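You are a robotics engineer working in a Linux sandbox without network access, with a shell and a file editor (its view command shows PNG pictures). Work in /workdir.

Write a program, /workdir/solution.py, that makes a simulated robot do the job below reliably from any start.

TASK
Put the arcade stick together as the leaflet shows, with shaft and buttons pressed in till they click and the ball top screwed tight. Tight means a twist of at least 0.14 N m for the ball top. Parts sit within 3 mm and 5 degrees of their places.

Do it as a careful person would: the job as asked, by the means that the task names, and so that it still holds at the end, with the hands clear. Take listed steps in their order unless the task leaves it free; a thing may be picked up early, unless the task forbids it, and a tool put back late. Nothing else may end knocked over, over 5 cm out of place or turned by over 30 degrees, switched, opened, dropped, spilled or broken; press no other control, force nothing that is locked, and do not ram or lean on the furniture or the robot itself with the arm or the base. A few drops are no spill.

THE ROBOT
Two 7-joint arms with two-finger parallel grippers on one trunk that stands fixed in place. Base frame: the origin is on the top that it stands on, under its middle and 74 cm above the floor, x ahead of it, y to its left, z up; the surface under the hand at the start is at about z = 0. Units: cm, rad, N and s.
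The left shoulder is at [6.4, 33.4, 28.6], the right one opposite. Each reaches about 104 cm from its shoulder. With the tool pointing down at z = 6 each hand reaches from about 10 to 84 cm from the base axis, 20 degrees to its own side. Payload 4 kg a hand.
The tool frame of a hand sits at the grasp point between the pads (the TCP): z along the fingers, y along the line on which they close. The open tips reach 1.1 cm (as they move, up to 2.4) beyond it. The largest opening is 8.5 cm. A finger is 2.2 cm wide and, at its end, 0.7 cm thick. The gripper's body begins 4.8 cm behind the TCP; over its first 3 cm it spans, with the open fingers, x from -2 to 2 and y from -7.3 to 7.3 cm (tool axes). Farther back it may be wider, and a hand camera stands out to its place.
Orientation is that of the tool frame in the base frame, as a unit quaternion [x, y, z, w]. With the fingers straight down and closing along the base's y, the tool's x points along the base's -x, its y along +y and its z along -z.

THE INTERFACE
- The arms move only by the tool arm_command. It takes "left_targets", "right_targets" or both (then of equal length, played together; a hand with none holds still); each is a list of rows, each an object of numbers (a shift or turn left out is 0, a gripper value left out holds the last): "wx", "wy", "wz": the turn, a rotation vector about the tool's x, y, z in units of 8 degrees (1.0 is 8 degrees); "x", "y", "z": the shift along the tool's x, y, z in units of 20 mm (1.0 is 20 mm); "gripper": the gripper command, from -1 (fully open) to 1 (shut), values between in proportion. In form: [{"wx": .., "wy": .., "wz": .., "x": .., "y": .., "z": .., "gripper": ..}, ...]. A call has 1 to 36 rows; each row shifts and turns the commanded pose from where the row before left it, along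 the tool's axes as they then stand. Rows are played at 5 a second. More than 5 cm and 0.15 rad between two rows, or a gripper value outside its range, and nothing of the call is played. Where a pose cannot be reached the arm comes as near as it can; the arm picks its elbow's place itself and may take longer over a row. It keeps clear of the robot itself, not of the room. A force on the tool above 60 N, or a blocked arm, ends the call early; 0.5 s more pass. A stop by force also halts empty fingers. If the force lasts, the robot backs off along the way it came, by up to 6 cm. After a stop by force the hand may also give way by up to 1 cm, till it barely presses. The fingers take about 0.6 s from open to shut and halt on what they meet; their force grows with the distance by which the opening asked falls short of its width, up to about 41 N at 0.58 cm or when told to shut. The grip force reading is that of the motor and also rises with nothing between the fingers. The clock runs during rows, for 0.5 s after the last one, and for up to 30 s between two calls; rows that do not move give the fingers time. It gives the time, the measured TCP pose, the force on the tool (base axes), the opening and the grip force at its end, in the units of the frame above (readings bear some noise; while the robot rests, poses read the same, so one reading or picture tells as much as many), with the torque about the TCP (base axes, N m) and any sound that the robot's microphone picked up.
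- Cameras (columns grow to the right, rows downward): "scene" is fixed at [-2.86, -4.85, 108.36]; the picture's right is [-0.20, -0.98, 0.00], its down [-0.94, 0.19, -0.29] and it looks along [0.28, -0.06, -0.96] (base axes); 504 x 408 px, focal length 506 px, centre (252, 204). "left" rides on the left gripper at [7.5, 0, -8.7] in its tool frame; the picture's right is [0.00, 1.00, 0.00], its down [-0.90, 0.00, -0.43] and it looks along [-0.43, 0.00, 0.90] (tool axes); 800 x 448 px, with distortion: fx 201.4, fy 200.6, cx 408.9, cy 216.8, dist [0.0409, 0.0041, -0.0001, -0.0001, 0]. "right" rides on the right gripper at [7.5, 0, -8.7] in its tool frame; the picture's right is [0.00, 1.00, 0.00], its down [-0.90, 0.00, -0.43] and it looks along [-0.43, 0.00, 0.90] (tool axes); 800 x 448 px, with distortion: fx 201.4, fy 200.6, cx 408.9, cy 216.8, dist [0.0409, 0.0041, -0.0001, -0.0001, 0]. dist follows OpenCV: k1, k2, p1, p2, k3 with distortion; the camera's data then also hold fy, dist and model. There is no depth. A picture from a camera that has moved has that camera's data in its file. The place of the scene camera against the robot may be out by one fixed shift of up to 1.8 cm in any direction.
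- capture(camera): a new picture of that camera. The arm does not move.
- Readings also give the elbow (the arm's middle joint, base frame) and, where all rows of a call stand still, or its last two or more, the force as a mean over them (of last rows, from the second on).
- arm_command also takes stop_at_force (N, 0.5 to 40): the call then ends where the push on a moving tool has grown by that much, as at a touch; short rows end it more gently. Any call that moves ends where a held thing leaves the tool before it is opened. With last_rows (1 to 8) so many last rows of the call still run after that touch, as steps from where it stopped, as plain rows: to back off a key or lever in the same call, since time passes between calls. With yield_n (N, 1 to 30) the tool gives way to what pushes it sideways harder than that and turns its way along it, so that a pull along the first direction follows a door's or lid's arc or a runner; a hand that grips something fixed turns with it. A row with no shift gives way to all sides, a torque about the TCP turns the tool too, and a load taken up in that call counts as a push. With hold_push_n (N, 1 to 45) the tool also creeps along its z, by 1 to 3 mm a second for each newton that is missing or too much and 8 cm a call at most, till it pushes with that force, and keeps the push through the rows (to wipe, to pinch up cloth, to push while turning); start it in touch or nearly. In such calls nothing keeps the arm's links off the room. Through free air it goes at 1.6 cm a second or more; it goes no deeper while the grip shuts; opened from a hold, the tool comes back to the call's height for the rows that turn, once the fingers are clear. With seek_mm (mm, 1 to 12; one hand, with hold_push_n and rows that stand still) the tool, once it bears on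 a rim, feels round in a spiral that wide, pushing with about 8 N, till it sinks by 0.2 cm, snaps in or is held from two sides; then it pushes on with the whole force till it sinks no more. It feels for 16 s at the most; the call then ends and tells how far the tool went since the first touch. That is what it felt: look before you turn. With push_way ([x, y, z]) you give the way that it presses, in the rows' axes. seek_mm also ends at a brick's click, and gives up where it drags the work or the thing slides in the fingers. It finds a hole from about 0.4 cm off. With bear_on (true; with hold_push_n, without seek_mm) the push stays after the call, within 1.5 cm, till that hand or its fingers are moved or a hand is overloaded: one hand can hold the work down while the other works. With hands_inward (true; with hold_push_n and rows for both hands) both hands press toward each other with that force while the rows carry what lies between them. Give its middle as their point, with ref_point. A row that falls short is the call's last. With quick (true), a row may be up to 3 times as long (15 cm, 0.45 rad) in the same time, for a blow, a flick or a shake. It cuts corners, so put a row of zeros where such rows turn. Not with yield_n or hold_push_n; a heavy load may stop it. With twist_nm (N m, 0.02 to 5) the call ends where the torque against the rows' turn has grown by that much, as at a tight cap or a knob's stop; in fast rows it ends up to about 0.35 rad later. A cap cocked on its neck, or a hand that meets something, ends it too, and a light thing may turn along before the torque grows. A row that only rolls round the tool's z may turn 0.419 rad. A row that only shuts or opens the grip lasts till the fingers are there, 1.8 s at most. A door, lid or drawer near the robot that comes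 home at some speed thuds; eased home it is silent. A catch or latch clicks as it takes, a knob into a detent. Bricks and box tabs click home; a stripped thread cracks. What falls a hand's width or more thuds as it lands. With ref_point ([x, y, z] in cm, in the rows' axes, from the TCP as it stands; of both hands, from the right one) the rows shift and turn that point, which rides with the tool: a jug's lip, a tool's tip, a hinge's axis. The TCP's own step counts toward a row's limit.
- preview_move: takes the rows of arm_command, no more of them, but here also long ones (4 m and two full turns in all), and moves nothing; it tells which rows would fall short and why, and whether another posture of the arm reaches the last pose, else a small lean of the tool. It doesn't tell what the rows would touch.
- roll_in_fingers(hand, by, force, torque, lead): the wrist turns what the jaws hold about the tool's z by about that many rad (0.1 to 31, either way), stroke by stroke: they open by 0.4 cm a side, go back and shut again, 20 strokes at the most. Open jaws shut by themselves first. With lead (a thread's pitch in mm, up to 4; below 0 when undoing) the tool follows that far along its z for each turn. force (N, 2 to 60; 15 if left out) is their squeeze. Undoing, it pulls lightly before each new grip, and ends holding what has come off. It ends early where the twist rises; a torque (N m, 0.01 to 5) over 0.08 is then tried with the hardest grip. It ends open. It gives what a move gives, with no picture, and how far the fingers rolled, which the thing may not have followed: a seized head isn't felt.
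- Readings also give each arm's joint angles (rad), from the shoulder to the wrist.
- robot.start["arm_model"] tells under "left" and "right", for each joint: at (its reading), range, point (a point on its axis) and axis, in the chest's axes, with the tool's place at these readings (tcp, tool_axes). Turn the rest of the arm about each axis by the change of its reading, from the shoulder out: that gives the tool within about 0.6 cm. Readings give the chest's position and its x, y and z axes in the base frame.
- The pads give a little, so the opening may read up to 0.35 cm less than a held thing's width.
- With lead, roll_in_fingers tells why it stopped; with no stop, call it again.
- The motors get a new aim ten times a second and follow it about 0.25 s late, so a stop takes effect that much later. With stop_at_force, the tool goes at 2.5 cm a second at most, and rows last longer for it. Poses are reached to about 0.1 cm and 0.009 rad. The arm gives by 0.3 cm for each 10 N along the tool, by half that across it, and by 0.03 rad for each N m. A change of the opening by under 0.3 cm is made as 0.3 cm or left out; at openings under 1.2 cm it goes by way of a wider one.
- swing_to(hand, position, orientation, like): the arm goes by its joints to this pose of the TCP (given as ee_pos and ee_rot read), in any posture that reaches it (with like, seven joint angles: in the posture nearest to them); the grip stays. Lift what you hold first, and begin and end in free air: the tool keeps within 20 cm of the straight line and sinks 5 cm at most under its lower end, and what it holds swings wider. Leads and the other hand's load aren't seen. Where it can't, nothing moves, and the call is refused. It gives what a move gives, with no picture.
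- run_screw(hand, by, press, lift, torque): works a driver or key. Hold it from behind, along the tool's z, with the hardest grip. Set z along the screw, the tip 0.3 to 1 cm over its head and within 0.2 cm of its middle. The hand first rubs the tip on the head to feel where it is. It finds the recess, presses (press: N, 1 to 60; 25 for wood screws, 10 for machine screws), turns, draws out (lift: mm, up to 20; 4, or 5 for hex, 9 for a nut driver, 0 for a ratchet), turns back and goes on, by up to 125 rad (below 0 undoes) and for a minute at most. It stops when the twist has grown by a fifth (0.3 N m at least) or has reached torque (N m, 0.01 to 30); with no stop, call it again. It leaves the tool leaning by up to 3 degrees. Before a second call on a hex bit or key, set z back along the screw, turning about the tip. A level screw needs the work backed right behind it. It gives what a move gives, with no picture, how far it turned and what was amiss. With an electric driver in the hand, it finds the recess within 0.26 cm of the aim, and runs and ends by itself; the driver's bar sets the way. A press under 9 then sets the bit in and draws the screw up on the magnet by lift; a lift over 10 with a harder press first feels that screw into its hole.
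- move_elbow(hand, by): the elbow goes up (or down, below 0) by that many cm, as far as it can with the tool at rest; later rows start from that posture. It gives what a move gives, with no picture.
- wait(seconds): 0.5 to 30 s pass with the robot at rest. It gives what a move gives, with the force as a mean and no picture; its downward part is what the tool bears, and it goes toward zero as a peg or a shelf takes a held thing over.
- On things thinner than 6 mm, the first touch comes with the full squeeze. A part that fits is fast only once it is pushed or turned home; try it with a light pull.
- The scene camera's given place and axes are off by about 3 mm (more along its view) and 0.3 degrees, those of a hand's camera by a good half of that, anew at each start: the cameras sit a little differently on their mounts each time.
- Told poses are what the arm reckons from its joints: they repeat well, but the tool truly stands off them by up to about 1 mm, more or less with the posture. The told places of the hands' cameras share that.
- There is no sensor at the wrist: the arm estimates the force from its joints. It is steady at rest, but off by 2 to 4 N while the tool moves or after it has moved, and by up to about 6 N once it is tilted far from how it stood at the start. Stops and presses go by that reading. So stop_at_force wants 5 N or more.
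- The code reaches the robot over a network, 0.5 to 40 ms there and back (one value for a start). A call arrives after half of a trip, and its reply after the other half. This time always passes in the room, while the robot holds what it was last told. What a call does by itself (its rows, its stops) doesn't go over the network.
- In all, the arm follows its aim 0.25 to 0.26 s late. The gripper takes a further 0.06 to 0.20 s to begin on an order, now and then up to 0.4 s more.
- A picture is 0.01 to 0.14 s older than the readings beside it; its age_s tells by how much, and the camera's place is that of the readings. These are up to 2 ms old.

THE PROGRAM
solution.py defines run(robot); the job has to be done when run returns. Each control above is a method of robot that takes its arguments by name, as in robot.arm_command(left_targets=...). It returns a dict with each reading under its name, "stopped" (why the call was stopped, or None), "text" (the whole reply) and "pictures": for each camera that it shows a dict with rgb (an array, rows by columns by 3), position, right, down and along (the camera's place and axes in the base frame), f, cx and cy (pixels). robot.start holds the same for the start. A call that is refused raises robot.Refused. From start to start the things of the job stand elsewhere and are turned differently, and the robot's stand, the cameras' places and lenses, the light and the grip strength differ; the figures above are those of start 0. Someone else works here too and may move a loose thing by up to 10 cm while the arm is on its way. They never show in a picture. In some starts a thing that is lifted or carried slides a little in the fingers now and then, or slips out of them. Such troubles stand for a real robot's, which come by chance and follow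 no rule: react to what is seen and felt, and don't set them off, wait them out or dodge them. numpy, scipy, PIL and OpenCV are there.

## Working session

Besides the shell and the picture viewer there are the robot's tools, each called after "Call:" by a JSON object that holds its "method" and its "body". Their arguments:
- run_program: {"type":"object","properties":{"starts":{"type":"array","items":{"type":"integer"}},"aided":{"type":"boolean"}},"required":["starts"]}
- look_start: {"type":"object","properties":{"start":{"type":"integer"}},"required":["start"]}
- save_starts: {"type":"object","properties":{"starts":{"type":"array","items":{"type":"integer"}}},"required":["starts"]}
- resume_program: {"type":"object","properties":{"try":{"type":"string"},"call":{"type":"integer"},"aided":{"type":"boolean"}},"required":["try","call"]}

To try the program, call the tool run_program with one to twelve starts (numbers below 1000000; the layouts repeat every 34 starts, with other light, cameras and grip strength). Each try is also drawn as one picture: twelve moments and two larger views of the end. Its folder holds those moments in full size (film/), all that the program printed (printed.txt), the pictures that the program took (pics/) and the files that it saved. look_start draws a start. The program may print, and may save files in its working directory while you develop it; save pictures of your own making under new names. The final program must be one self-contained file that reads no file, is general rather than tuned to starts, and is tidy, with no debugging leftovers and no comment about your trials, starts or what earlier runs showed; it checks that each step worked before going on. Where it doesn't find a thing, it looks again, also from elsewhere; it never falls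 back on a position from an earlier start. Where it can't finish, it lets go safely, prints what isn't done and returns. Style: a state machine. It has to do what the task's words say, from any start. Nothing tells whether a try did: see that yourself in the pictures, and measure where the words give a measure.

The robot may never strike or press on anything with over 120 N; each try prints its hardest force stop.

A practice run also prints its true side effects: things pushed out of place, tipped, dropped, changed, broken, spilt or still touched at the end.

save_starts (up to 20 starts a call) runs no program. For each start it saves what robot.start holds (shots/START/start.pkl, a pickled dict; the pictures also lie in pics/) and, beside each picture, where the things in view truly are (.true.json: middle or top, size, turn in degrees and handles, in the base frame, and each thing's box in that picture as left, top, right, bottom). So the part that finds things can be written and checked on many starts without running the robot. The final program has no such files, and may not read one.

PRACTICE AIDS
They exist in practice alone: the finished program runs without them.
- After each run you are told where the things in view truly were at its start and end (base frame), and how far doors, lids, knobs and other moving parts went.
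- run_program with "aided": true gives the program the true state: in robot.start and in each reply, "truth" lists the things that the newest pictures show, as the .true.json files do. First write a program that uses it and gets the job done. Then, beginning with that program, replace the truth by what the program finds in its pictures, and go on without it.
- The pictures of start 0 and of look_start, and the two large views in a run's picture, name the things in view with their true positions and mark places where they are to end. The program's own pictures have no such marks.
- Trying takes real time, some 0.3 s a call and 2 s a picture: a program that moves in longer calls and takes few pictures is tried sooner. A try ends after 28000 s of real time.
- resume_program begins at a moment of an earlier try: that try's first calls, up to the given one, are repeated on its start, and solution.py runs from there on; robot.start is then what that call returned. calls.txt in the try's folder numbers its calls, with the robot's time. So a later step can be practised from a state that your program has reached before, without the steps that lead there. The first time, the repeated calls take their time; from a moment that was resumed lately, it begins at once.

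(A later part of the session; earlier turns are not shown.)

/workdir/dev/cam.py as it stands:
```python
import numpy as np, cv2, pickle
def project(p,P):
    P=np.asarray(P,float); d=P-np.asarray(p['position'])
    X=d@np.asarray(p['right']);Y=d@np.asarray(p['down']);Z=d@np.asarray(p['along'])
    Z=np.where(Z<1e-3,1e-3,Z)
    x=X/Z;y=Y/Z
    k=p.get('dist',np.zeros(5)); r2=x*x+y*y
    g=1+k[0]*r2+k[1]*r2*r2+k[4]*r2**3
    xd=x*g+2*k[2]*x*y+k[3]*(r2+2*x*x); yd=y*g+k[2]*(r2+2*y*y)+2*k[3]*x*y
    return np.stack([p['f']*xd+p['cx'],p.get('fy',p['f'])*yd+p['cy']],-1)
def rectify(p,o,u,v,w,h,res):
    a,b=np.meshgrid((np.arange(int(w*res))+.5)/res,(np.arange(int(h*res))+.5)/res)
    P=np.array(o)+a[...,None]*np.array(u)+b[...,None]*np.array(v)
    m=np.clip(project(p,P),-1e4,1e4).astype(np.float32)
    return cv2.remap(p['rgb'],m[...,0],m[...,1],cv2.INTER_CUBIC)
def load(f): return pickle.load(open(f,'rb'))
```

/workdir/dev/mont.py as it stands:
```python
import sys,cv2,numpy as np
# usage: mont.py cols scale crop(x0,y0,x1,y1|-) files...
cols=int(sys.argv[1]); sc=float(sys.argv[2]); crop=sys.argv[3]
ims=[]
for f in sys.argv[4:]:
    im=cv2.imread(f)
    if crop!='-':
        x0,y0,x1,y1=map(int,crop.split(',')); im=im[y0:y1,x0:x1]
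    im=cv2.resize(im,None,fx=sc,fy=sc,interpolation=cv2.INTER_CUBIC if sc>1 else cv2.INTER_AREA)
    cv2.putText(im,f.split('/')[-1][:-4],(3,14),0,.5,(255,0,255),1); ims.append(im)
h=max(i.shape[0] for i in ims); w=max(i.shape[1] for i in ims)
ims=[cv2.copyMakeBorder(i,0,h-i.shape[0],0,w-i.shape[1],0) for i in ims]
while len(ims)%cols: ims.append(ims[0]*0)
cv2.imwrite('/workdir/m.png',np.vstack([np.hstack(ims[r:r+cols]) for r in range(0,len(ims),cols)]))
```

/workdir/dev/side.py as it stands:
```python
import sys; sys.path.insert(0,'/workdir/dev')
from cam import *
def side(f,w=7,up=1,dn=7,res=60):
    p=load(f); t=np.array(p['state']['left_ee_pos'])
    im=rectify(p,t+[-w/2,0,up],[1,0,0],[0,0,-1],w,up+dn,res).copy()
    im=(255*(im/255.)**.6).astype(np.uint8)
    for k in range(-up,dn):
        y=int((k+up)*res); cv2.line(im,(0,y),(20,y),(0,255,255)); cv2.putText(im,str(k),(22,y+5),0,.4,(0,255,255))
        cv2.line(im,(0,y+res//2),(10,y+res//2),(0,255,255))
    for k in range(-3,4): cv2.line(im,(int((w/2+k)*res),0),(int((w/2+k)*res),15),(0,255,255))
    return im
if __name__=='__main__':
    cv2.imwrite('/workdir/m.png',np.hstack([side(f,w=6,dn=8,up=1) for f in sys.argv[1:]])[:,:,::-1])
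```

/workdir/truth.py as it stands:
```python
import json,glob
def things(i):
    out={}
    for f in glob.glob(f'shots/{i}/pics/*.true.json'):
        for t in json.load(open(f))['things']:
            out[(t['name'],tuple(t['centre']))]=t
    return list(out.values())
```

Call:
{"method": "run_program", "body": {"starts": [0], "aided": true}}

```text
start 0: the program ran to its end; ended at 40 s after 47 calls; force stops 0; side effects: none; picture: runs/007_start0/film.png
truly, at the start (base frame, cm): shaft sleeve middle [48.8, -8.3, 1.9], turned -121.0 degrees; dust collar middle [20.0, 20.4, 0.6], turned 111.0 degrees; large arcade button middle [52.0, -43.0, 1.4], turned 36.0 degrees; large arcade button middle [15.6, -36.2, 1.4], turned 90.0 degrees; large arcade button middle [48.6, -31.8, 1.4], turned -52.0 degrees; large arcade button middle [36.2, -28.2, 1.4], turned -134.0 degrees; large arcade button middle [41.9, -44.7, 1.4], turned 118.0 degrees; large arcade button middle [18.6, -46.5, 1.4], turned 55.0 degrees; large arcade button middle [16.2, -3.3, 1.4], turned -51.0 degrees; large arcade button middle [28.7, -36.2, 1.4], turned -113.0 degrees; small arcade button middle [47.8, 24.6, 1.4], turned 87.0 degrees; small arcade button middle [47.5, 14.4, 1.4], turned -98.0 degrees; lever shaft middle [41.7, 29.6, 4.5], turned 91.0 degrees; ball top middle [30.7, 16.2, 1.7], turned -34.0 degrees; leaflet middle [62.5, -2.9, 13.3], turned -89.0 degrees; arcade stick case middle [33.5, -3.6, 2.9], turned -90.0 degrees
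truly, at the end (base frame, cm): shaft sleeve middle [48.8, -8.3, 1.9], turned -121.0 degrees; dust collar middle [20.0, 20.4, 0.6], turned 111.0 degrees; large arcade button middle [52.0, -43.0, 1.4], turned 36.0 degrees; large arcade button middle [15.6, -36.2, 1.4], turned 90.0 degrees; large arcade button middle [48.6, -31.8, 1.4], turned -52.0 degrees; large arcade button middle [36.2, -28.2, 1.4], turned -134.0 degrees; large arcade button middle [41.9, -44.7, 1.4], turned 118.0 degrees; large arcade button middle [18.6, -46.5, 1.4], turned 55.0 degrees; large arcade button middle [16.2, -3.3, 1.4], turned -51.0 degrees; large arcade button middle [28.7, -36.2, 1.4], turned -113.0 degrees; small arcade button middle [40.3, -10.4, 5.2], turned 82.0 degrees; small arcade button middle [47.5, 14.4, 1.4], turned -98.0 degrees; lever shaft middle [41.7, 29.6, 4.5], turned 91.0 degrees; ball top middle [30.7, 16.2, 1.7], turned -34.0 degrees; arcade stick case middle [33.5, -3.6, 2.9], turned -90.0 degrees; leaflet middle [62.5, -2.9, 13.3], turned -89.0 degrees
d by as much as was asked; the commanded pose now lies on the row's line, as far along as the tool got
push left t 30.9 p [40.52, -10.57, 9.12] q [-0.001, 1.0, -0.003, 0.002] F [-1.3, 0.0, 4.7] T [0.25, 0.04, 0.04] gap 0.0 31.3 stop None
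[] ['stopped', 'text', 'clock', 'truth', 'pictures']
push left t 31.6 p [40.52, -10.58, 9.11] q [-0.001, 1.0, -0.003, 0.002] F [-1.8, 0.8, 6.7] T [0.27, 0.06, 0.05] gap 0.0 31.3 stop None
[] ['stopped', 'text', 'clock', 'truth', 'pictures']
push left t 32.3 p [40.53, -10.58, 9.11] q [-0.001, 1.0, -0.003, 0.002] F [-2.1, 1.5, 8.4] T [0.29, 0.09, 0.04] gap 0.0 30.6 stop None
[] ['stopped', 'text', 'clock', 'truth', 'pictures']
push left t 33.0 p [40.53, -10.59, 9.1] q [-0.001, 1.0, -0.003, 0.002] F [-2.9, 2.6, 11.7] T [0.31, 0.11, 0.05] gap 0.0 30.5 stop None
[] ['stopped', 'text', 'clock', 'truth', 'pictures']
push left t 33.8 p [40.52, -10.59, 9.1] q [-0.001, 1.0, -0.003, 0.003] F [-2.2, 2.2, 13.0] T [0.34, 0.06, 0.05] gap 0.0 30.2 stop None
[] ['stopped', 'text', 'clock', 'truth', 'pictures']
push left t 34.5 p [40.54, -10.6, 9.09] q [-0.001, 1.0, -0.003, 0.003] F [-4.1, 4.0, 16.8] T [0.38, 0.11, 0.04] gap 0.0 31.1 stop None
[] ['stopped', 'text', 'clock', 'truth', 'pictures']
push left t 35.2 p [40.53, -10.59, 9.08] q [-0.001, 1.0, -0.003, 0.004] F [-2.9, 2.5, 17.8] T [0.39, 0.1, 0.11] gap 0.0 30.5 stop None
[] ['stopped', 'text', 'clock', 'truth', 'pictures']
push left t 35.9 p [40.5, -10.55, 8.98] q [0.0, 1.0, -0.002, 0.003] F [-4.0, 5.1, 20.9] T [0.36, 0.28, 0.07] gap 0.0 31.4 stop None
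['heard: snap'] ['stopped', 'text', 'clock', 'heard', 'truth', 'pictures']
push left t 36.7 p [40.5, -10.55, 8.98] q [0.0, 1.0, -0.003, 0.003] F [-4.3, 5.7, 22.5] T [0.38, 0.31, 0.07] gap 0.0 30.9 stop None
[] ['stopped', 'text', 'clock', 'truth', 'pictures']
push left t 37.4 p [40.5, -10.55, 8.98] q [0.0, 1.0, -0.003, 0.003] F [-4.9, 6.7, 25.7] T [0.39, 0.35, 0.05] gap 0.0 31.1 stop None
[] ['stopped', 'text', 'clock', 'truth', 'pictures']
push left t 38.1 p [40.5, -10.55, 8.98] q [0.0, 1.0, -0.003, 0.003] F [-5.4, 7.3, 27.6] T [0.43, 0.37, 0.05] gap 0.0 31.3 stop None
[] ['stopped', 'text', 'clock', 'truth', 'pictures']
push left t 38.8 p [40.5, -10.56, 8.97] q [0.0, 1.0, -0.003, 0.003] F [-6.3, 8.5, 30.8] T [0.44, 0.38, 0.06] gap 0.0 30.6 stop None
[] ['stopped', 'text', 'clock', 'truth', 'pictures']
move left t 39.9 p [40.53, -10.58, 10.79] q [0.0, 1.0, 0.004, -0.001] F [0.3, 0.8, 0.8] T [-0.08, 0.17, -0.04] gap 0.0 33.0 stop None
```

```bash
cd /workdir; head -48 runs/007_start0/printed.txt | cut -c1-330; cd runs/007_start0; python3 ../../dev/mont.py 4 2.2 320,130,500,310 above.png rel.png rel2.png done.png
```

```text
move left t 2.6 p [47.75, 24.62, 20.0] q [0.0, 1.0, -0.001, -0.001] F [1.1, -1.0, 2.1] T [0.22, 0.16, -0.01] gap 8.52 0.0 stop None
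grip 4.50 left t 3.7 p [47.84, 24.63, 20.0] q [0.0, 1.0, -0.001, -0.001] F [0.9, -0.5, 2.0] T [0.09, 0.16, -0.03] gap 4.52 0.1 stop None
zero left t 4.4 p [47.84, 24.63, 20.01] q [0.0, 1.0, -0.001, -0.001] F [0.8, -0.5, 1.9] T [0.09, 0.15, -0.03] gap 4.52 0.0 stop None
zero left t 5.1 p [47.84, 24.63, 20.01] q [0.0, 1.0, -0.001, -0.001] F [0.7, -0.5, 2.1] T [0.1, 0.14, -0.03] gap 4.52 0.1 stop None
zero left t 5.9 p [47.84, 24.63, 20.01] q [0.0, 1.0, -0.001, -0.001] F [0.9, -0.5, 2.2] T [0.1, 0.16, -0.03] gap 4.52 0.1 stop None
+0.05y left t 6.6 p [47.84, 24.63, 20.01] q [0.0, 1.0, -0.001, -0.001] F [0.9, -0.5, 1.9] T [0.09, 0.17, -0.02] gap 4.52 0.0 stop None
+0.05y left t 7.3 p [47.87, 24.73, 20.01] q [0.0, 1.0, -0.001, -0.001] F [0.8, -0.9, 1.7] T [0.12, 0.17, -0.02] gap 4.52 0.0 stop None
+0.05y left t 8.0 p [47.86, 24.71, 20.0] q [0.0, 1.0, -0.001, -0.001] F [0.8, -0.9, 1.8] T [0.12, 0.16, -0.02] gap 4.52 0.0 stop None
+0.05y left t 8.8 p [47.79, 24.84, 19.99] q [0.0, 1.0, -0.001, -0.001] F [1.2, -1.5, 1.5] T [0.19, 0.25, 0.0] gap 4.52 0.0 stop None
-0.05y left t 9.5 p [47.86, 24.72, 20.03] q [0.0, 1.0, -0.001, -0.001] F [0.7, -0.4, 1.5] T [0.03, 0.25, -0.01] gap 4.52 0.1 stop None
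-0.05y left t 10.2 p [47.86, 24.73, 20.01] q [0.0, 1.0, -0.001, -0.001] F [0.7, -0.3, 1.4] T [0.03, 0.26, -0.02] gap 4.52 0.0 stop None
-0.05y left t 10.9 p [47.87, 24.6, 20.01] q [0.0, 1.0, -0.001, -0.001] F [0.6, 0.4, 1.5] T [-0.1, 0.19, -0.02] gap 4.52 0.1 stop None
-0.05y left t 11.7 p [47.87, 24.61, 20.01] q [0.0, 1.0, -0.001, -0.001] F [0.6, 0.3, 1.5] T [-0.08, 0.19, -0.03] gap 4.52 0.1 stop None
move left t 13.2 p [47.79, 24.61, 4.11] q [0.0, 1.0, -0.001, -0.001] F [0.0, 0.2, 0.7] T [-0.03, 0.11, 0.05] gap 4.52 0.1 stop None
move left t 13.9 p [47.79, 24.64, 4.09] q [0.0, 1.0, 0.004, 0.0] F [0.6, 1.0, 0.6] T [-0.05, 0.14, 0.03] gap 4.52 0.0 stop None
move left t 14.7 p [47.78, 24.6, 4.09] q [0.0, 1.0, -0.001, -0.001] F [0.1, 0.5, 0.3] T [-0.1, 0.02, -0.02] gap 4.52 0.0 stop None
move left t 15.4 p [47.78, 24.6, 4.09] q [0.0, 1.0, -0.002, 0.003] F [-0.2, 0.7, -0.3] T [-0.08, 0.02, 0.03] gap 4.52 0.1 stop None
grip 0.00 left t 16.5 p [47.78, 24.59, 4.11] q [0.0, 1.0, -0.002, 0.003] F [-0.1, 0.7, -0.2] T [-0.09, 0.01, 0.03] gap 2.76 40.4 stop None
move left t 17.8 p [47.81, 24.57, 14.06] q [-0.001, 1.0, -0.001, 0.001] F [-0.9, 0.6, 0.1] T [-0.09, -0.1, -0.03] gap 2.76 40.4 stop None
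move left t 20.5 p [40.51, -10.68, 10.78] q [-0.001, 1.0, 0.001, 0.001] F [-1.4, 1.2, 1.6] T [-0.25, -0.13, -0.05] gap 2.76 40.8 stop None
move left t 21.2 p [40.51, -10.53, 10.32] q [-0.001, 1.0, 0.0, 0.0] F [-1.8, -0.8, 2.4] T [0.15, -0.2, 0.01] gap 2.76 41.0 stop None
move left t 21.9 p [40.47, -10.63, 10.34] q [0.004, 1.0, 0.0, -0.004] F [-1.4, -0.2, 1.7] T [0.05, -0.06, 0.09] gap 2.76 41.3 stop None
down left t 22.8 p [40.47, -10.53, 9.81] q [0.004, 1.0, 0.002, -0.004] F [-0.4, 0.3, 1.6] T [0.2, -0.04, 0.11] gap 2.76 40.6 stop None
down left t 23.9 p [40.46, -10.53, 9.81] q [0.004, 1.0, 0.001, -0.004] F [-0.8, 0.0, 1.2] T [0.11, -0.11, 0.02] gap 2.76 40.9 stop stopped in row 1 (left hand): the force on the tool changed by as much as was asked; the commanded pose now lies on the row's line, as far along as the tool got
down left t 24.9 p [40.49, -10.54, 9.8] q [0.004, 1.0, 0.002, -0.004] F [-0.6, 2.2, 2.4] T [0.15, -0.03, 0.02] gap 2.76 40.3 stop stopped in row 1 (left hand): the force on the tool changed by as much as was asked; the commanded pose now lies on the row's line, as far along as the tool got
grip 4.00 left t 25.8 p [40.46, -10.67, 9.75] q [0.004, 1.0, 0.002, -0.004] F [-0.6, 0.1, 0.8] T [-0.08, -0.04, 0.04] gap 4.0 0.0 stop None
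6]
right_elbow: [20.8, -33.7, 68.01]
left joints allow a turn about the tool's z of: [1.396, -6.109]
chest position: [0.0, -0.01, 28.58]
chest axes: [[1.0, 0.0, 0.0], [0.0, 1.0, 0.0], [0.0, 0.0, 1.0]]
move left t 26.6 p [40.42, -10.58, 12.52] q [-0.001, 1.0, -0.001, 0.002] F [-0.8, -0.4, -0.3] T [0.02, 0.02, -0.12] gap 4.0 0.1 stop None
grip 0.00 left t 27.7 p [40.46, -10.55, 12.54] q [-0.001, 1.0, -0.003, 0.002] F [-1.3, 0.1, 0.3] T [-0.03, -0.06, -0.07] gap 0.0 32.9 stop None
[{'name': 'small arcade button', 'centre': [40.3, -10.4, 5.3], 'size': [2.8, 2.8, 2.8], 'yaw': 81.0, 'tilt': 0, 'foot_top_z': [3.9, 6.7]}, {'name': 'small arcade button', 'centre': [47.5, 14.4, 1.4], 'size': [2.8, 2.8, 2.8], 'yaw': -98.0, 'tilt': 0, 'foot_top_z': [0.0, 2.8]}]
touch left t 30.1 p [40.51, -10.55, 9.12] q [-0.001, 1.0, -0.002, 0.002] F [-1.0, -0.2, 2.6] T [0.23, 0.03, 0.07] gap 0.0 31.4 stop stopped in row 9 (left hand): the force on the tool changed by as much as was asked; the commanded pose now lies on the row's line, as far along as the tool got
 about the tool's z of: [1.571, -6.109]
chest position: [0.0, -0.01, 28.58]
chest axes: [[1.0, 0.0, 0.0], [0.0, 1.0, 0.0], [0.0, 0.0, 1.0]]
stopped in row 9 (left hand): the force on the tool changed by as much as was asked; the commanded pose now lies on the row's line, as far along as the tool got
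push left t 30.9 p [40.52, -10.57, 9.12] q [-0.001, 1.0, -0.003, 0.002] F [-1.3, 0.0, 4.7] T [0.25, 0.04, 0.04] gap 0.0 31.3 stop None
[] ['stopped', 'text', 'clock', 'truth', 'pictures']
push left t 31.6 p [40.52, -10.58, 9.11] q [-0.001, 1.0, -0.003, 0.002] F [-1.8, 0.8, 6.7] T [0.27, 0.06, 0.05] gap 0.0 31.3 stop None
[] ['stopped', 'text', 'clock', 'truth', 'pictures']
push left t 32.3 p [40.53, -10.58, 9.11] q [-0.001, 1.0, -0.003, 0.002] F [-2.1, 1.5, 8.4] T [0.29, 0.09, 0.04] gap 0.0 30.6 stop None
[] ['stopped', 'text', 'clock', 'truth', 'pictures']
push left t 33.0 p [40.53, -10.59, 9.1] q [-0.001, 1.0, -0.003, 0.002] F [-2.9, 2.6, 11.7] T [0.31, 0.11, 0.05] gap 0.0 30.5 stop None
[] ['stopped', 'text', 'clock', 'truth', 'pictures']
push left t 33.8 p [40.52, -10.59, 9.1] q [-0.001, 1.0, -0.003, 0.003] F [-2.2, 2.2, 13.0] T [0.34, 0.06, 0.05] gap 0.0 30.2 stop None
```

View /workdir/m.png

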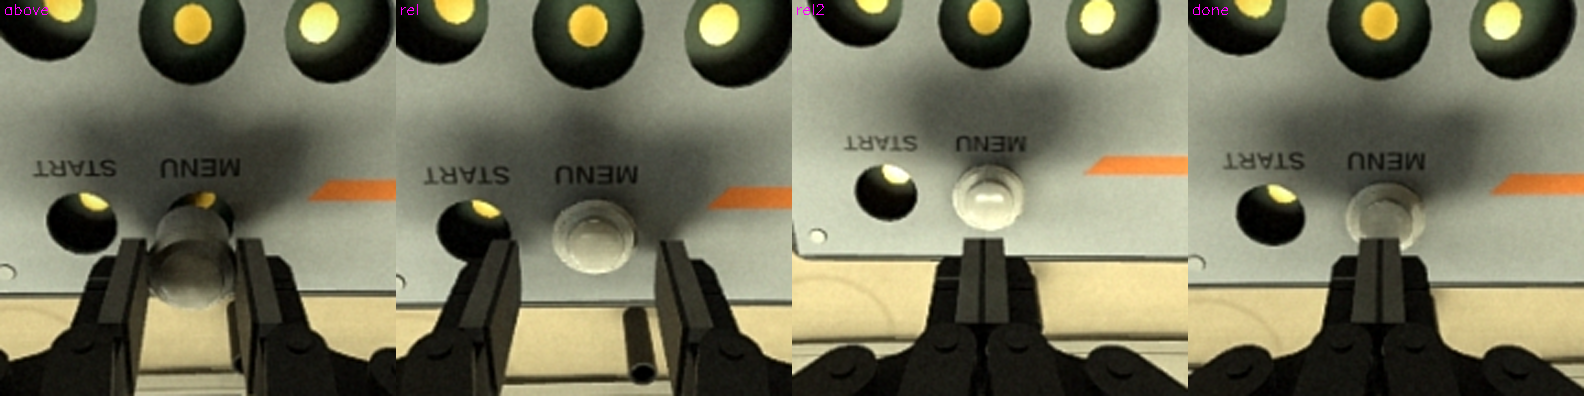

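```bash
cd /workdir; cat > dev/lib1.py <<'E'
import numpy as np, cv2, pickle
from scipy.spatial.transform import Rotation as Rot
DOWN=np.array([[-1,0,0],[0,1,0],[0,0,-1.]])
def Rz(a): return Rot.from_rotvec([0,0,a]).as_matrix()
def Ry(a): return Rot.from_rotvec([0,a,0]).as_matrix()
def Rx(a): return Rot.from_rotvec([a,0,0]).as_matrix()
def YAW(d): return Rz(np.radians(d))@DOWN
class Bot:
    def __init__(s,robot):
        s.r=robot; s.last=robot.start; s.c={h:s.pose(h) for h in('left','right')}
    def pose(s,h):
        return np.array(s.last[h+'_ee_pos'],float),Rot.from_quat(s.last[h+'_ee_rot']).as_matrix()
    def sync(s,h): s.c[h]=s.pose(h)
    def show(s,h,tag=''):
        l=s.last
        ex=[x for x in l['text'].split('\n') if not x.startswith(('left_','right_','chest','clock','left joints','right joints'))]
        print(tag,h[0],'t',l['clock'],'p',l[h+'_ee_pos'],'q',l[h+'_ee_rot'],'F',l[h+'_contact_force'],'T',l[h+'_wrist_torque'],'gap',l[h+'_finger_gap'],l[h+'_gripper_force'],' | '.join(ex))
    def rows(s,p0,R0,p,R,step=3.5,rot=0.13,grip=None):
        rv=Rot.from_matrix(R0.T@R).as_rotvec()
        n=max(1,int(np.ceil(max(np.linalg.norm(p-p0)/step,np.linalg.norm(rv)/rot))))
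        out=[];Rc=R0
        for i in range(n):
            d=Rc.T@(p-p0)/n/2.0; w=rv/n/np.radians(8)
            row=dict(x=float(d[0]),y=float(d[1]),z=float(d[2]),wx=float(w[0]),wy=float(w[1]),wz=float(w[2]))
            if grip is not None: row['gripper']=grip
            out.append(row); Rc=Rc@Rot.from_rotvec(rv/n).as_matrix()
        return out
    def cmd(s,h,rows,**k):
        s.last=s.r.arm_command(**{h+'_targets':rows},**k); return s.last
    def move(s,h,p,R=None,step=3.5,grip=None,quiet=False,**k):
        p0,R0=s.c[h]
        if R is None: R=R0
        p=np.array(p,float)
        rows=s.rows(p0,R0,p,R,step=step,grip=grip)
        for i in range(0,len(rows),36):
            s.cmd(h,rows[i:i+36],**k)
        s.c[h]=(p,R)
        if s.last['stopped'] or 'out of reach' in s.last['text'] or 'hold_push_n' in k: s.sync(h)
        if not quiet: s.show(h,'move')
        return s.last
    def fine(s,h,p,R=None,tol=0.05):
        p=np.array(p,float); R=s.c[h][1] if R is None else R
        s.move(h,p,R,quiet=True)
        for i in range(4):
            pm,Rm=s.pose(h)
            if np.linalg.norm((pm-p)[:2])<tol: break
            s.c[h]=(p+0.7*(pm-p),R); s.move(h,p,R,quiet=True)
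        s.show(h,'fine%d'%i)
    def snap(s,cam,name):
        r=s.r.capture(camera=cam); p=r['pictures'][cam]
        d=dict(p); d['state']={k:v for k,v in s.last.items() if k not in('pictures',)}
        d['truth']=r.get('truth'); s.truth=r.get('truth')
        pickle.dump(d,open(name+'.pkl','wb'))
        cv2.imwrite(name+'.png',p['rgb'][:,:,::-1]); return p
    def tell(s,name):
        print('   truth',[(t['centre'],t['yaw'],t['tilt']) for t in s.truth if name in t['name']])
    def grip(s,h,w):
        s.cmd(h,[dict(gripper=float(np.clip(1-2*w/8.5,-1,1)))]); s.show(h,'grip %.2f'%w)
    def swing(s,h,p,R,like=None):
        k={} if like is None else dict(like=list(like))
        s.last=s.r.swing_to(hand=h,position=[float(x) for x in p],orientation=[float(x) for x in Rot.from_matrix(R).as_quat()],**k); s.c[h]=(np.array(p,float),R); s.show(h,'swing'); print('   ',s.last[h+'_joint angles'])
E
cat dev/lib1.py > solution.py; cat >> solution.py <<'E'
def run(robot):
    b=Bot(robot)
    C=np.array([t['centre'] for t in robot.start['truth'] if 'case' in t['name']][0])
    for h,sg in(('left',1),('right',-1)):
        b.move(h,[35,sg*35,32],DOWN)
    for h,sg in(('left',1),('right',-1)):
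        k=0
        for yaw,dx,dy,z in[(0,2,0,22),(0,2,-4,12),(0,1,6,10),(45,1,-2,14),(90,-1,-2,12),(90,-1,6,20),(-45,0,-2,12),(-90,-1,-2,12),(-90,-1,2,20)]:
            b.move(h,[C[0]+dx,C[1]+dy,z],YAW(yaw)); print(b.last[h+'_joint angles']); b.snap(h,f'{h}{k}'); k+=1
        b.move(h,[35,sg*35,32],DOWN)
E
```

```text
(no output)
```

Call:
{"method": "run_program", "body": {"starts": [0,13], "aided": true}}

```text
start 0: the program ran to its end; ended at 51 s after 40 calls; force stops 0; side effects: none; picture: runs/008_start0/film.png
truly, at the start (base frame, cm): shaft sleeve middle [48.8, -8.3, 1.9], turned -121.0 degrees; dust collar middle [20.0, 20.4, 0.6], turned 111.0 degrees; large arcade button middle [52.0, -43.0, 1.4], turned 36.0 degrees; large arcade button middle [15.6, -36.2, 1.4], turned 90.0 degrees; large arcade button middle [48.6, -31.8, 1.4], turned -52.0 degrees; large arcade button middle [36.2, -28.2, 1.4], turned -134.0 degrees; large arcade button middle [41.9, -44.7, 1.4], turned 118.0 degrees; large arcade button middle [18.6, -46.5, 1.4], turned 55.0 degrees; large arcade button middle [16.2, -3.3, 1.4], turned -51.0 degrees; large arcade button middle [28.7, -36.2, 1.4], turned -113.0 degrees; small arcade button middle [47.8, 24.6, 1.4], turned 87.0 degrees; small arcade button middle [47.5, 14.4, 1.4], turned -98.0 degrees; lever shaft middle [41.7, 29.6, 4.5], turned 91.0 degrees; ball top middle [30.7, 16.2, 1.7], turned -34.0 degrees; leaflet middle [62.5, -2.9, 13.3], turned -89.0 degrees; arcade stick case middle [33.5, -3.6, 2.9], turned -90.0 degrees
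truly, at the end (base frame, cm): shaft sleeve middle [48.8, -8.3, 1.9], turned -121.0 degrees; dust collar middle [20.0, 20.4, 0.6], turned 111.0 degrees; large arcade button middle [52.0, -43.0, 1.4], turned 36.0 degrees; large arcade button middle [15.6, -36.2, 1.4], turned 90.0 degrees; large arcade button middle [48.6, -31.8, 1.4], turned -52.0 degrees; large arcade button middle [36.2, -28.2, 1.4], turned -134.0 degrees; large arcade button middle [41.9, -44.7, 1.4], turned 118.0 degrees; large arcade button middle [18.6, -46.5, 1.4], turned 55.0 degrees; large arcade button middle [16.2, -3.3, 1.4], turned -51.0 degrees; large arcade button middle [28.7, -36.2, 1.4], turned -113.0 degrees; small arcade button middle [47.8, 24.6, 1.4], turned 87.0 degrees; small arcade button middle [47.5, 14.4, 1.4], turned -98.0 degrees; lever shaft middle [41.7, 29.6, 4.5], turned 91.0 degrees; ball top middle [30.7, 16.2, 1.7], turned -34.0 degrees; peg board middle [38.8, 24.1, 1.3], turned -89.0 degrees; arcade stick case middle [33.5, -3.6, 2.9], turned -90.0 degrees
-0.04] gap 8.52 0.0 
[0.37, 0.848, -1.037, 1.682, 0.813, 1.1, 3.058]
move l t 26.6 p [32.58, -1.64, 20.07] q [0.708, 0.707, 0.0, 0.002] F [-1.0, -0.4, -0.5] T [0.05, 0.02, -0.23] gap 8.52 0.0 
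[0.175, 0.799, -1.326, 1.681, 0.805, 1.318, 3.06]
move l t 29.8 p [35.07, 35.0, 32.03] q [0.001, 1.0, -0.002, 0.001] F [-0.1, 0.2, 0.2] T [0.02, -0.02, 0.02] gap 8.52 0.1 
move r t 32.5 p [35.53, -3.58, 22.03] q [0.0, 1.0, -0.001, -0.001] F [1.1, -1.4, -1.9] T [0.32, 0.15, -0.12] gap 8.52 0.0 
[1.656, 0.906, 1.698, 1.759, -0.894, 1.553, -3.0]
move r t 34.0 p [35.56, -7.65, 12.07] q [0.0, 1.0, 0.0, -0.001] F [0.3, -0.3, -1.2] T [0.08, 0.35, -0.13] gap 8.52 0.2 
[1.578, 0.995, 1.56, 2.002, -1.042, 1.335, -2.786]
move r t 36.0 p [34.66, 2.34, 10.15] q [0.0, 1.0, 0.0, 0.0] F [1.5, -0.9, -0.2] T [0.07, 0.36, -0.22] gap 8.52 0.1 
[1.656, 1.098, 1.489, 1.803, -1.122, 1.395, -3.054]
move r t 38.8 p [34.58, -5.63, 14.03] q [-0.382, 0.924, 0.001, -0.002] F [1.2, 0.0, -1.0] T [0.0, 0.39, -0.03] gap 8.52 0.0 
[1.621, 0.873, 1.475, 1.955, -0.93, 1.262, -2.164]
move r t 40.8 p [32.56, -5.61, 12.01] q [0.708, -0.706, -0.002, 0.001] F [1.1, 0.7, 0.1] T [-0.02, 0.33, -0.12] gap 8.52 0.1 
[1.62, 0.756, 1.292, 2.025, -0.859, 1.063, -1.478]
move r t 42.2 p [32.61, 2.4, 20.06] q [-0.706, 0.708, 0.001, -0.001] F [0.7, -0.7, -2.3] T [0.15, 0.32, -0.1] gap 8.52 0.1 
[1.712, 0.752, 1.368, 1.71, -0.759, 1.333, -1.768]
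move r t 46.4 p [33.41, -4.48, 13.27] q [0.212, 0.977, 0.001, -0.001] F [1.7, 0.7, -1.4] T [-0.04, 0.34, -0.13] gap 8.52 0.1 right hand out of reach, approached as far as the arm can: row 17 (row 17: joint 6, 7 at its end (1 is at the shoulder); short by 0.4 cm and 0.105 rad)
[1.543, 1.517, 2.119, 1.967, -1.288, 2.049, -3.061]
move r t 47.2 p [33.36, -4.62, 13.23] q [0.212, 0.977, 0.002, 0.0] F [1.2, 0.4, -1.0] T [-0.22, 0.33, 0.03] gap 8.52 0.0 right hand out of reach, approached as far as the arm can: row 1 (row 1: joint 6, 7 at its end (1 is at the shoulder); short by 0.2 cm and 0.122 rad)
[1.545, 1.517, 2.119, 1.972, -1.285, 2.047, -3.058]
move r t 48.0 p [33.32, -4.72, 13.23] q [0.216, 0.976, 0.002, 0.0] F [0.8, 0.2, -1.1] T [0.04, 0.47, -0.21] gap 8.52 0.2 right hand out of reach, approached as far as the arm can: row 1 (row 1: joint 6, 7 at its end (1 is at the shoulder); short by 0.8 cm and 0.122 rad)
[1.543, 1.515, 2.121, 1.974, -1.283, 2.047, -3.061]
move r t 50.7 p [35.0, -35.11, 31.99] q [0.0, 1.0, 0.004, 0.001] F [1.1, 1.1, 0.3] T [-0.15, 0.48, -0.04] gap 8.52 0.0

start 13: the program ran to its end; ended at 53 s after 40 calls; force stops 0; side effects: none; picture: runs/008_start13/film.png
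truly, at the start (base frame, cm): shaft sleeve middle [46.2, 3.5, 1.9], turned 18.0 degrees; dust collar middle [15.2, 17.8, 0.6], turned -173.0 degrees; large arcade button middle [10.4, -19.4, 1.4], turned -129.0 degrees; large arcade button middle [48.1, -24.7, 1.4], turned 90.0 degrees; large arcade button middle [40.4, -26.0, 1.4], turned -38.0 degrees; large arcade button middle [29.9, -25.7, 1.4], turned 104.0 degrees; large arcade button middle [48.0, -2.2, 1.4], turned -162.0 degrees; large arcade button middle [54.2, -30.5, 1.4], turned -144.0 degrees; large arcade button middle [38.2, -40.5, 1.4], turned -73.0 degrees; large arcade button middle [30.1, -35.4, 1.4], turned -14.0 degrees; small arcade button middle [16.6, 0.2, 1.4], turned -61.0 degrees; small arcade button middle [49.5, 29.3, 1.4], turned 136.0 degrees; lever shaft middle [38.0, 30.9, 4.5], turned 78.0 degrees; ball top middle [27.9, 38.7, 1.6], turned -148.0 degrees; arcade stick case middle [33.5, -3.6, 2.9], turned -90.0 degrees; leaflet middle [62.4, -3.5, 13.3], turned -90.0 degrees
truly, at the end (base frame, cm): shaft sleeve middle [46.2, 3.5, 1.9], turned 18.0 degrees; dust collar middle [15.2, 17.8, 0.6], turned -173.0 degrees; large arcade button middle [10.4, -19.4, 1.4], turned -129.0 degrees; large arcade button middle [48.1, -24.7, 1.4], turned 90.0 degrees; large arcade button middle [40.4, -26.0, 1.4], turned -38.0 degrees; large arcade button middle [29.9, -25.7, 1.4], turned 104.0 degrees; large arcade button middle [48.0, -2.2, 1.4], turned -162.0 degrees; large arcade button middle [54.2, -30.5, 1.4], turned -144.0 degrees; large arcade button middle [38.2, -40.5, 1.4], turned -73.0 degrees; large arcade button middle [30.1, -35.4, 1.4], turned -14.0 degrees; small arcade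 button middle [16.6, 0.2, 1.4], turned -61.0 degrees; small arcade button middle [49.5, 29.3, 1.4], turned 136.0 degrees; lever shaft middle [38.0, 30.9, 4.5], turned 78.0 degrees; ball top middle [27.9, 38.7, 1.6], turned -148.0 degrees; peg board middle [33.9, 26.2, 1.3], turned -102.0 degrees; arcade stick case middle [33.5, -3.6, 2.9], turned -90.0 degrees
 t 19.0 p [32.51, 2.41, 19.95] q [0.707, -0.707, 0.001, -0.001] F [-0.9, -1.4, 0.1] T [0.11, -0.11, 0.05] gap 8.52 0.1 
[0.389, 0.422, -0.646, 1.792, 0.297, 1.023, 0.424]
move l t 23.4 p [33.46, -5.64, 11.94] q [0.384, 0.923, 0.001, -0.001] F [-0.6, 0.3, 0.1] T [-0.1, -0.1, -0.06] gap 8.52 0.0 
[0.34, 0.899, -1.103, 1.658, 0.867, 1.157, 2.255]
move l t 25.3 p [32.56, -5.61, 11.98] q [0.706, 0.708, -0.001, -0.001] F [0.3, -0.2, 0.4] T [0.0, -0.01, 0.04] gap 8.52 0.2 
[0.3, 0.991, -1.265, 1.677, 0.993, 1.257, 2.92]
move l t 26.7 p [32.55, -1.6, 19.99] q [0.707, 0.707, -0.001, 0.0] F [-0.2, 0.3, -0.8] T [-0.11, -0.05, -0.04] gap 8.52 0.0 
[0.159, 0.862, -1.412, 1.679, 0.867, 1.377, 3.004]
move l t 30.6 p [35.06, 34.9, 32.01] q [0.002, 1.0, 0.001, -0.002] F [0.5, -1.5, 0.4] T [0.17, -0.06, 0.12] gap 8.52 0.0 
move r t 33.3 p [35.42, -3.57, 21.98] q [-0.001, 1.0, 0.0, 0.001] F [0.1, -0.9, 0.6] T [0.19, 0.03, 0.05] gap 8.52 0.1 
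[0.094, 0.56, -1.054, 1.712, 0.524, 1.183, 1.852]
move r t 34.7 p [35.46, -7.59, 12.02] q [-0.001, 1.0, 0.001, 0.0] F [-0.2, -0.8, 1.5] T [0.13, 0.04, 0.13] gap 8.52 0.0 
[0.073, 0.649, -0.941, 1.953, 0.679, 0.892, 1.772]
move r t 36.1 p [34.45, 2.37, 9.99] q [0.0, 1.0, 0.0, 0.001] F [0.7, 0.1, 1.3] T [0.06, 0.06, 0.09] gap 8.52 0.1 
[0.361, 0.777, -0.857, 1.758, 0.712, 0.949, 1.625]
move r t 38.1 p [34.51, -5.66, 14.04] q [-0.384, 0.923, 0.0, 0.003] F [0.0, 0.4, 0.5] T [-0.1, -0.05, 0.01] gap 8.52 0.0 
[0.024, 0.733, -1.161, 1.909, 0.791, 1.047, 2.398]
move r t 40.1 p [32.48, -5.58, 11.94] q [0.709, -0.705, -0.001, 0.001] F [-0.1, 0.0, 0.8] T [0.05, -0.05, 0.14] gap 8.52 0.0 
[0.01, 0.871, -1.304, 1.97, 0.958, 1.117, 2.981]
move r t 41.5 p [32.5, 2.42, 20.0] q [0.708, -0.706, -0.001, 0.001] F [0.3, 0.2, 1.0] T [-0.02, -0.02, 0.09] gap 8.52 0.1 
[0.185, 0.867, -1.4, 1.656, 0.867, 1.386, 3.005]
move r t 45.9 p [33.48, -5.63, 12.03] q [0.384, 0.924, -0.001, -0.001] F [-0.2, -0.4, 0.4] T [0.09, -0.12, 0.15] gap 8.52 0.1 
[0.241, 0.579, -0.771, 1.957, 0.545, 0.827, 1.038]
move r t 47.8 p [32.54, -5.54, 12.02] q [0.709, 0.705, -0.001, 0.001] F [0.3, -0.2, -0.1] T [-0.02, -0.04, 0.07] gap 8.52 0.0 
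[0.398, 0.504, -0.553, 1.979, 0.379, 0.763, 0.391]
move r t 49.2 p [32.53, -1.56, 20.01] q [0.708, 0.706, -0.001, 0.001] F [0.4, 0.3, 0.2] T [-0.02, 0.05, 0.16] gap 8.52 0.0 
[0.429, 0.431, -0.614, 1.768, 0.286, 1.035, 0.421]
move r t 52.5 p [34.93, -35.03, 31.94] q [0.001, 1.0, 0.001, 0.001] F [-0.6, 0.1, -0.4] T [-0.03, -0.02, 0.17] gap 8.52 0.0
```

```bash
cd /workdir
cat > dev/calib.py <<'E'
import sys; sys.path.insert(0,'/workdir/dev')
from cam import *
from scipy.spatial.transform import Rotation as Rot
from scipy.optimize import least_squares
from scipy.ndimage import map_coordinates, gaussian_filter1d
H=np.array([[-1.2,-.8],[2.9,.6],[7.0,.6],[11.1,-.1],[-1.2,-5.0],[2.9,-3.6],[7.0,-3.6],[11.1,-4.3],[6.8,6.8],[10.8,6.8],[-9.3,-1.2]])
RAD=np.array([1.5]*8+[1.2]*2+[1.2])
def corrected(p,d):
    A=np.array([p['right'],p['down'],p['along']]).T
    q=dict(p); q['position']=p['position']+A@d[:3]; B=A@Rot.from_rotvec(d[3:6]).as_matrix()
    q['right'],q['down'],q['along']=B.T
    if len(d)>6: q['f']=p['f']*(1+d[6]); q['fy']=p['fy']*(1+d[6])
    return q
def back(p,uv,z):
    K=np.array([[p['f'],0,p['cx']],[0,p['fy'],p['cy']],[0,0,1]])
    n=cv2.undistortPointsIter(uv.reshape(-1,1,2),K,p['dist'],None,None,(3,20,1e-9)).reshape(-1,2)
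    r=n[:,:1]*p['right']+n[:,1:]*p['down']+p['along']
    return p['position']+r*((z-p['position'][2])/r[:,2])[:,None]
def world(c,H):
    a=c[2]; u=np.array([np.cos(a),np.sin(a)]); v=np.array([-np.sin(a),np.cos(a)])
    return c[:2]+H[:,:1]*u+H[:,1:]*v
def edges(p,cen,r,z,w):
    g=p['rgb'].astype(float).mean(2)
    a=np.linspace(0,2*np.pi,36,endpoint=False); t=np.linspace(-w,w,41)
    dirs=np.c_[np.cos(a),np.sin(a),0*a]
    P=np.r_[cen,z]+dirs[:,None]*(r+t)[None,:,None]
    uv=project(p,P)
    if uv[...,0].min()<60 or uv[...,0].max()>740 or uv[...,1].min()<2 or uv[...,1].max()>243: return None
    v=map_coordinates(g,[uv[...,1],uv[...,0]],order=1)
    d=gaussian_filter1d(v,2,axis=1,order=1,mode='nearest'); k=np.clip(d.argmax(1),1,39); i=np.arange(36)
    off=.5*(d[i,k-1]-d[i,k+1])/np.minimum(d[i,k-1]-2*d[i,k]+d[i,k+1],-1e-6)
    tt=t[k]+np.clip(off,-1,1)*(t[1]-t[0])
    return project(p,np.r_[cen,z]+dirs*(r+tt)[:,None])
def run(pics,c0,freeH=False,focal=False):
    x=np.r_[np.zeros(7),c0,5.8,0,0,np.zeros(22)]
    for w in(.6,.35,.3):
        obs=[]
        for j,p in enumerate(pics):
            q=corrected(p,x[:7]); W=world(x[7:10],H+x[13:].reshape(-1,2))
            E=[(i,edges(q,W[i],RAD[i],x[10],w)) for i in range(11)]; E=[e for e in E if e[1] is not None]
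            obs.append((np.concatenate([[i]*36 for i,e in E]),np.concatenate([e for i,e in E])))
        def res(x,parts=False):
            W=world(x[7:10],H+x[13:].reshape(-1,2)); out=[];pr=[]
            for p,(ii,uv) in zip(pics,obs):
                P=back(corrected(p,x[:7]),uv,x[10])[:,:2]-W[ii]
                d=np.linalg.norm(P,axis=1); e=d-RAD[ii]-np.where(ii==10,x[12],x[11])
                out.append(e/.03)
                pr.append(np.linalg.lstsq(P/d[:,None],e,rcond=None)[0])
            if parts: return np.concatenate(out)*.03,np.array(pr)
            return np.r_[np.concatenate(out),x[:3]/.2,x[3:6]/.004,x[6]/(.02 if focal else 1e-5),x[13:]/(.3 if freeH else 1e-4)]
        x=least_squares(res,x,loss='soft_l1').x
    e,pr=res(x,True)
    np.set_printoptions(precision=3,suppress=True,linewidth=150)
    print('cam',x[:3],np.degrees(x[3:6]),'f',x[6].round(4),'case',x[7:9],np.degrees(x[9]).round(2),'z',x[10].round(3),'dr',x[11:13],'rms',np.median(abs(e)).round(3))
    print(' perview',pr.T)
    if freeH: print((H+x[13:].reshape(-1,2)).T)
if __name__=='__main__':
  for r in('008_start0','008_start13'):
    for h in('left','right'):
        pics=[load(f'/workdir/runs/{r}/{h}{k}.pkl') for k in range(9)]
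        run(pics,[33.5,-3.6,-np.pi/2],True,False)
        run(pics,[33.5,-3.6,-np.pi/2],False,True)
E
python3 dev/calib.py
```

```text
cam [ 0.094 -0.292  0.425] [0.008 0.145 0.066] f -0.0 case [33.562 -3.588] -90.06 z 5.397 dr [-0.014 -0.008] rms 0.012
 perview [[-0.003 -0.006 -0.006  0.008  0.016  0.     0.006  0.014  0.007]
 [-0.012  0.01   0.002  0.003 -0.015  0.017 -0.009  0.007  0.005]]
[[-1.197  2.901  6.989 11.08  -1.197  2.9    6.99  11.074  6.784 10.776 -9.194]
 [-0.803  0.593  0.594 -0.106 -4.988 -3.593 -3.593 -4.283  6.793  6.777 -1.191]]
cam [ 0.072  0.139 -0.546] [-0.097  0.213  0.061] f -0.004 case [33.558 -3.599] -90.04 z 6.462 dr [-0.009 -0.005] rms 0.015
 perview [[-0.003 -0.01  -0.003  0.006  0.022  0.001  0.006  0.012  0.012]
 [-0.011  0.017 -0.027  0.011 -0.007  0.004 -0.017 -0.003 -0.014]]
cam [ 0.053  0.173 -0.134] [-0.093 -0.011  0.051] f -0.0 case [33.51  -3.523] -89.97 z 6.145 dr [-0.018 -0.011] rms 0.014
 perview [[ 0.001 -0.016  0.007  0.011  0.03  -0.02   0.04  -0.003 -0.013]
 [-0.009 -0.004  0.002 -0.01  -0.006  0.013  0.02  -0.009  0.004]]
[[-1.19   2.904  6.982 11.077 -1.19   2.898  6.987 11.067  6.783 10.776 -9.187]
 [-0.807  0.587  0.588 -0.101 -4.983 -3.589 -3.586 -4.281  6.773  6.785 -1.187]]
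cam [ 0.006  0.114 -0.1  ] [-0.267  0.142  0.017] f -0.0067 case [33.504 -3.536] -89.9 z 6.116 dr [-0.012 -0.005] rms 0.017
 perview [[ 0.004 -0.026  0.011  0.007  0.037 -0.02   0.043 -0.    -0.007]
 [-0.002  0.005 -0.028 -0.     0.002 -0.005  0.015 -0.014 -0.002]]
cam [-0.181 -0.262  0.863] [-0.127 -0.021  0.093] f -0.0 case [33.5   -3.558] -90.02 z 4.844 dr [-0.031 -0.021] rms 0.016
 perview [[-0.    -0.018 -0.005  0.017  0.005  0.002  0.021  0.001 -0.011]
 [ 0.002  0.003  0.002 -0.004 -0.02   0.014 -0.007 -0.012  0.017]]
[[-1.21   2.891  6.987 11.097 -1.208  2.894  6.992 11.089  6.789 10.815 -9.232]
 [-0.81   0.58   0.582 -0.106 -4.996 -3.606 -3.61  -4.304  6.822  6.837 -1.19 ]]
cam [-0.204 -0.203  0.768] [-0.192  0.052  0.096] f -0.0058 case [33.496 -3.557] -90.02 z 5.015 dr [-0.029 -0.022] rms 0.017
 perview [[ 0.003 -0.02  -0.001  0.019  0.007  0.002  0.021  0.004 -0.006]
 [-0.001  0.001 -0.003  0.002 -0.014  0.004 -0.022  0.005 -0.   ]]
cam [ 0.172  0.292 -0.363] [ 0.11   0.055 -0.072] f 0.0 case [33.568 -3.617] -89.91 z 6.174 dr [-0.008 -0.004] rms 0.013
 perview [[ 0.005 -0.004 -0.018  0.013  0.01   0.007 -0.009  0.014  0.019]
 [-0.019 -0.003  0.006  0.008  0.003  0.    -0.002 -0.007  0.005]]
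[[-1.21   2.89   6.991 11.097 -1.208  2.897  6.997 11.087  6.793 10.805 -9.237]
 [-0.803  0.599  0.595 -0.113 -5.004 -3.609 -3.61  -4.314  6.825  6.829 -1.196]]
cam [ 0.155  0.346 -0.49 ] [ 0.105  0.114 -0.089] f -0.0003 case [33.564 -3.617] -89.9 z 6.298 dr [-0.007 -0.001] rms 0.015
 perview [[ 0.006 -0.009 -0.018  0.013  0.016  0.003 -0.012  0.012  0.027]
 [-0.013 -0.003 -0.005  0.013  0.005 -0.004 -0.009 -0.018 -0.002]]
```

```bash
cd /workdir
cat dev/lib1.py > solution.py; cat >> solution.py <<'E'
def run(robot):
    b=Bot(robot); h='left'; L=np.array([32.37,5.61])
    b.move(h,[41.7,29.6,20],DOWN); b.grip(h,3)
    b.fine(h,[41.7,29.6,8.5]); b.grip(h,0)
    b.move(h,[41.7,29.6,16]); b.move(h,[*L,16]); b.fine(h,[*L,13.8]); b.snap(h,'sh0')
    b.move(h,[*L,9.5],step=.4,stop_at_force=8); b.snap(h,'sh1'); b.tell('lever shaft')
    for i in range(14):
        b.move(h,b.c[h][0]-[0,0,.2])
        if b.last[h+'_contact_force'][2]>42 or 'heard' in b.last: break
    b.snap(h,'sh2'); b.tell('lever shaft')
    b.move(h,b.pose(h)[0]); b.grip(h,3); b.move(h,[*L,18]); b.snap(h,'sh3'); b.tell('lever shaft')
    # sleeve
    b.move(h,[48.8,-8.3,18]); b.fine(h,[48.8,-8.3,5.0]); b.grip(h,0); b.move(h,[48.8,-8.3,17]); b.move(h,[*L,17]); b.snap(h,'sl0');b.tell('sleeve')
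E
```

```text
(no output)
```

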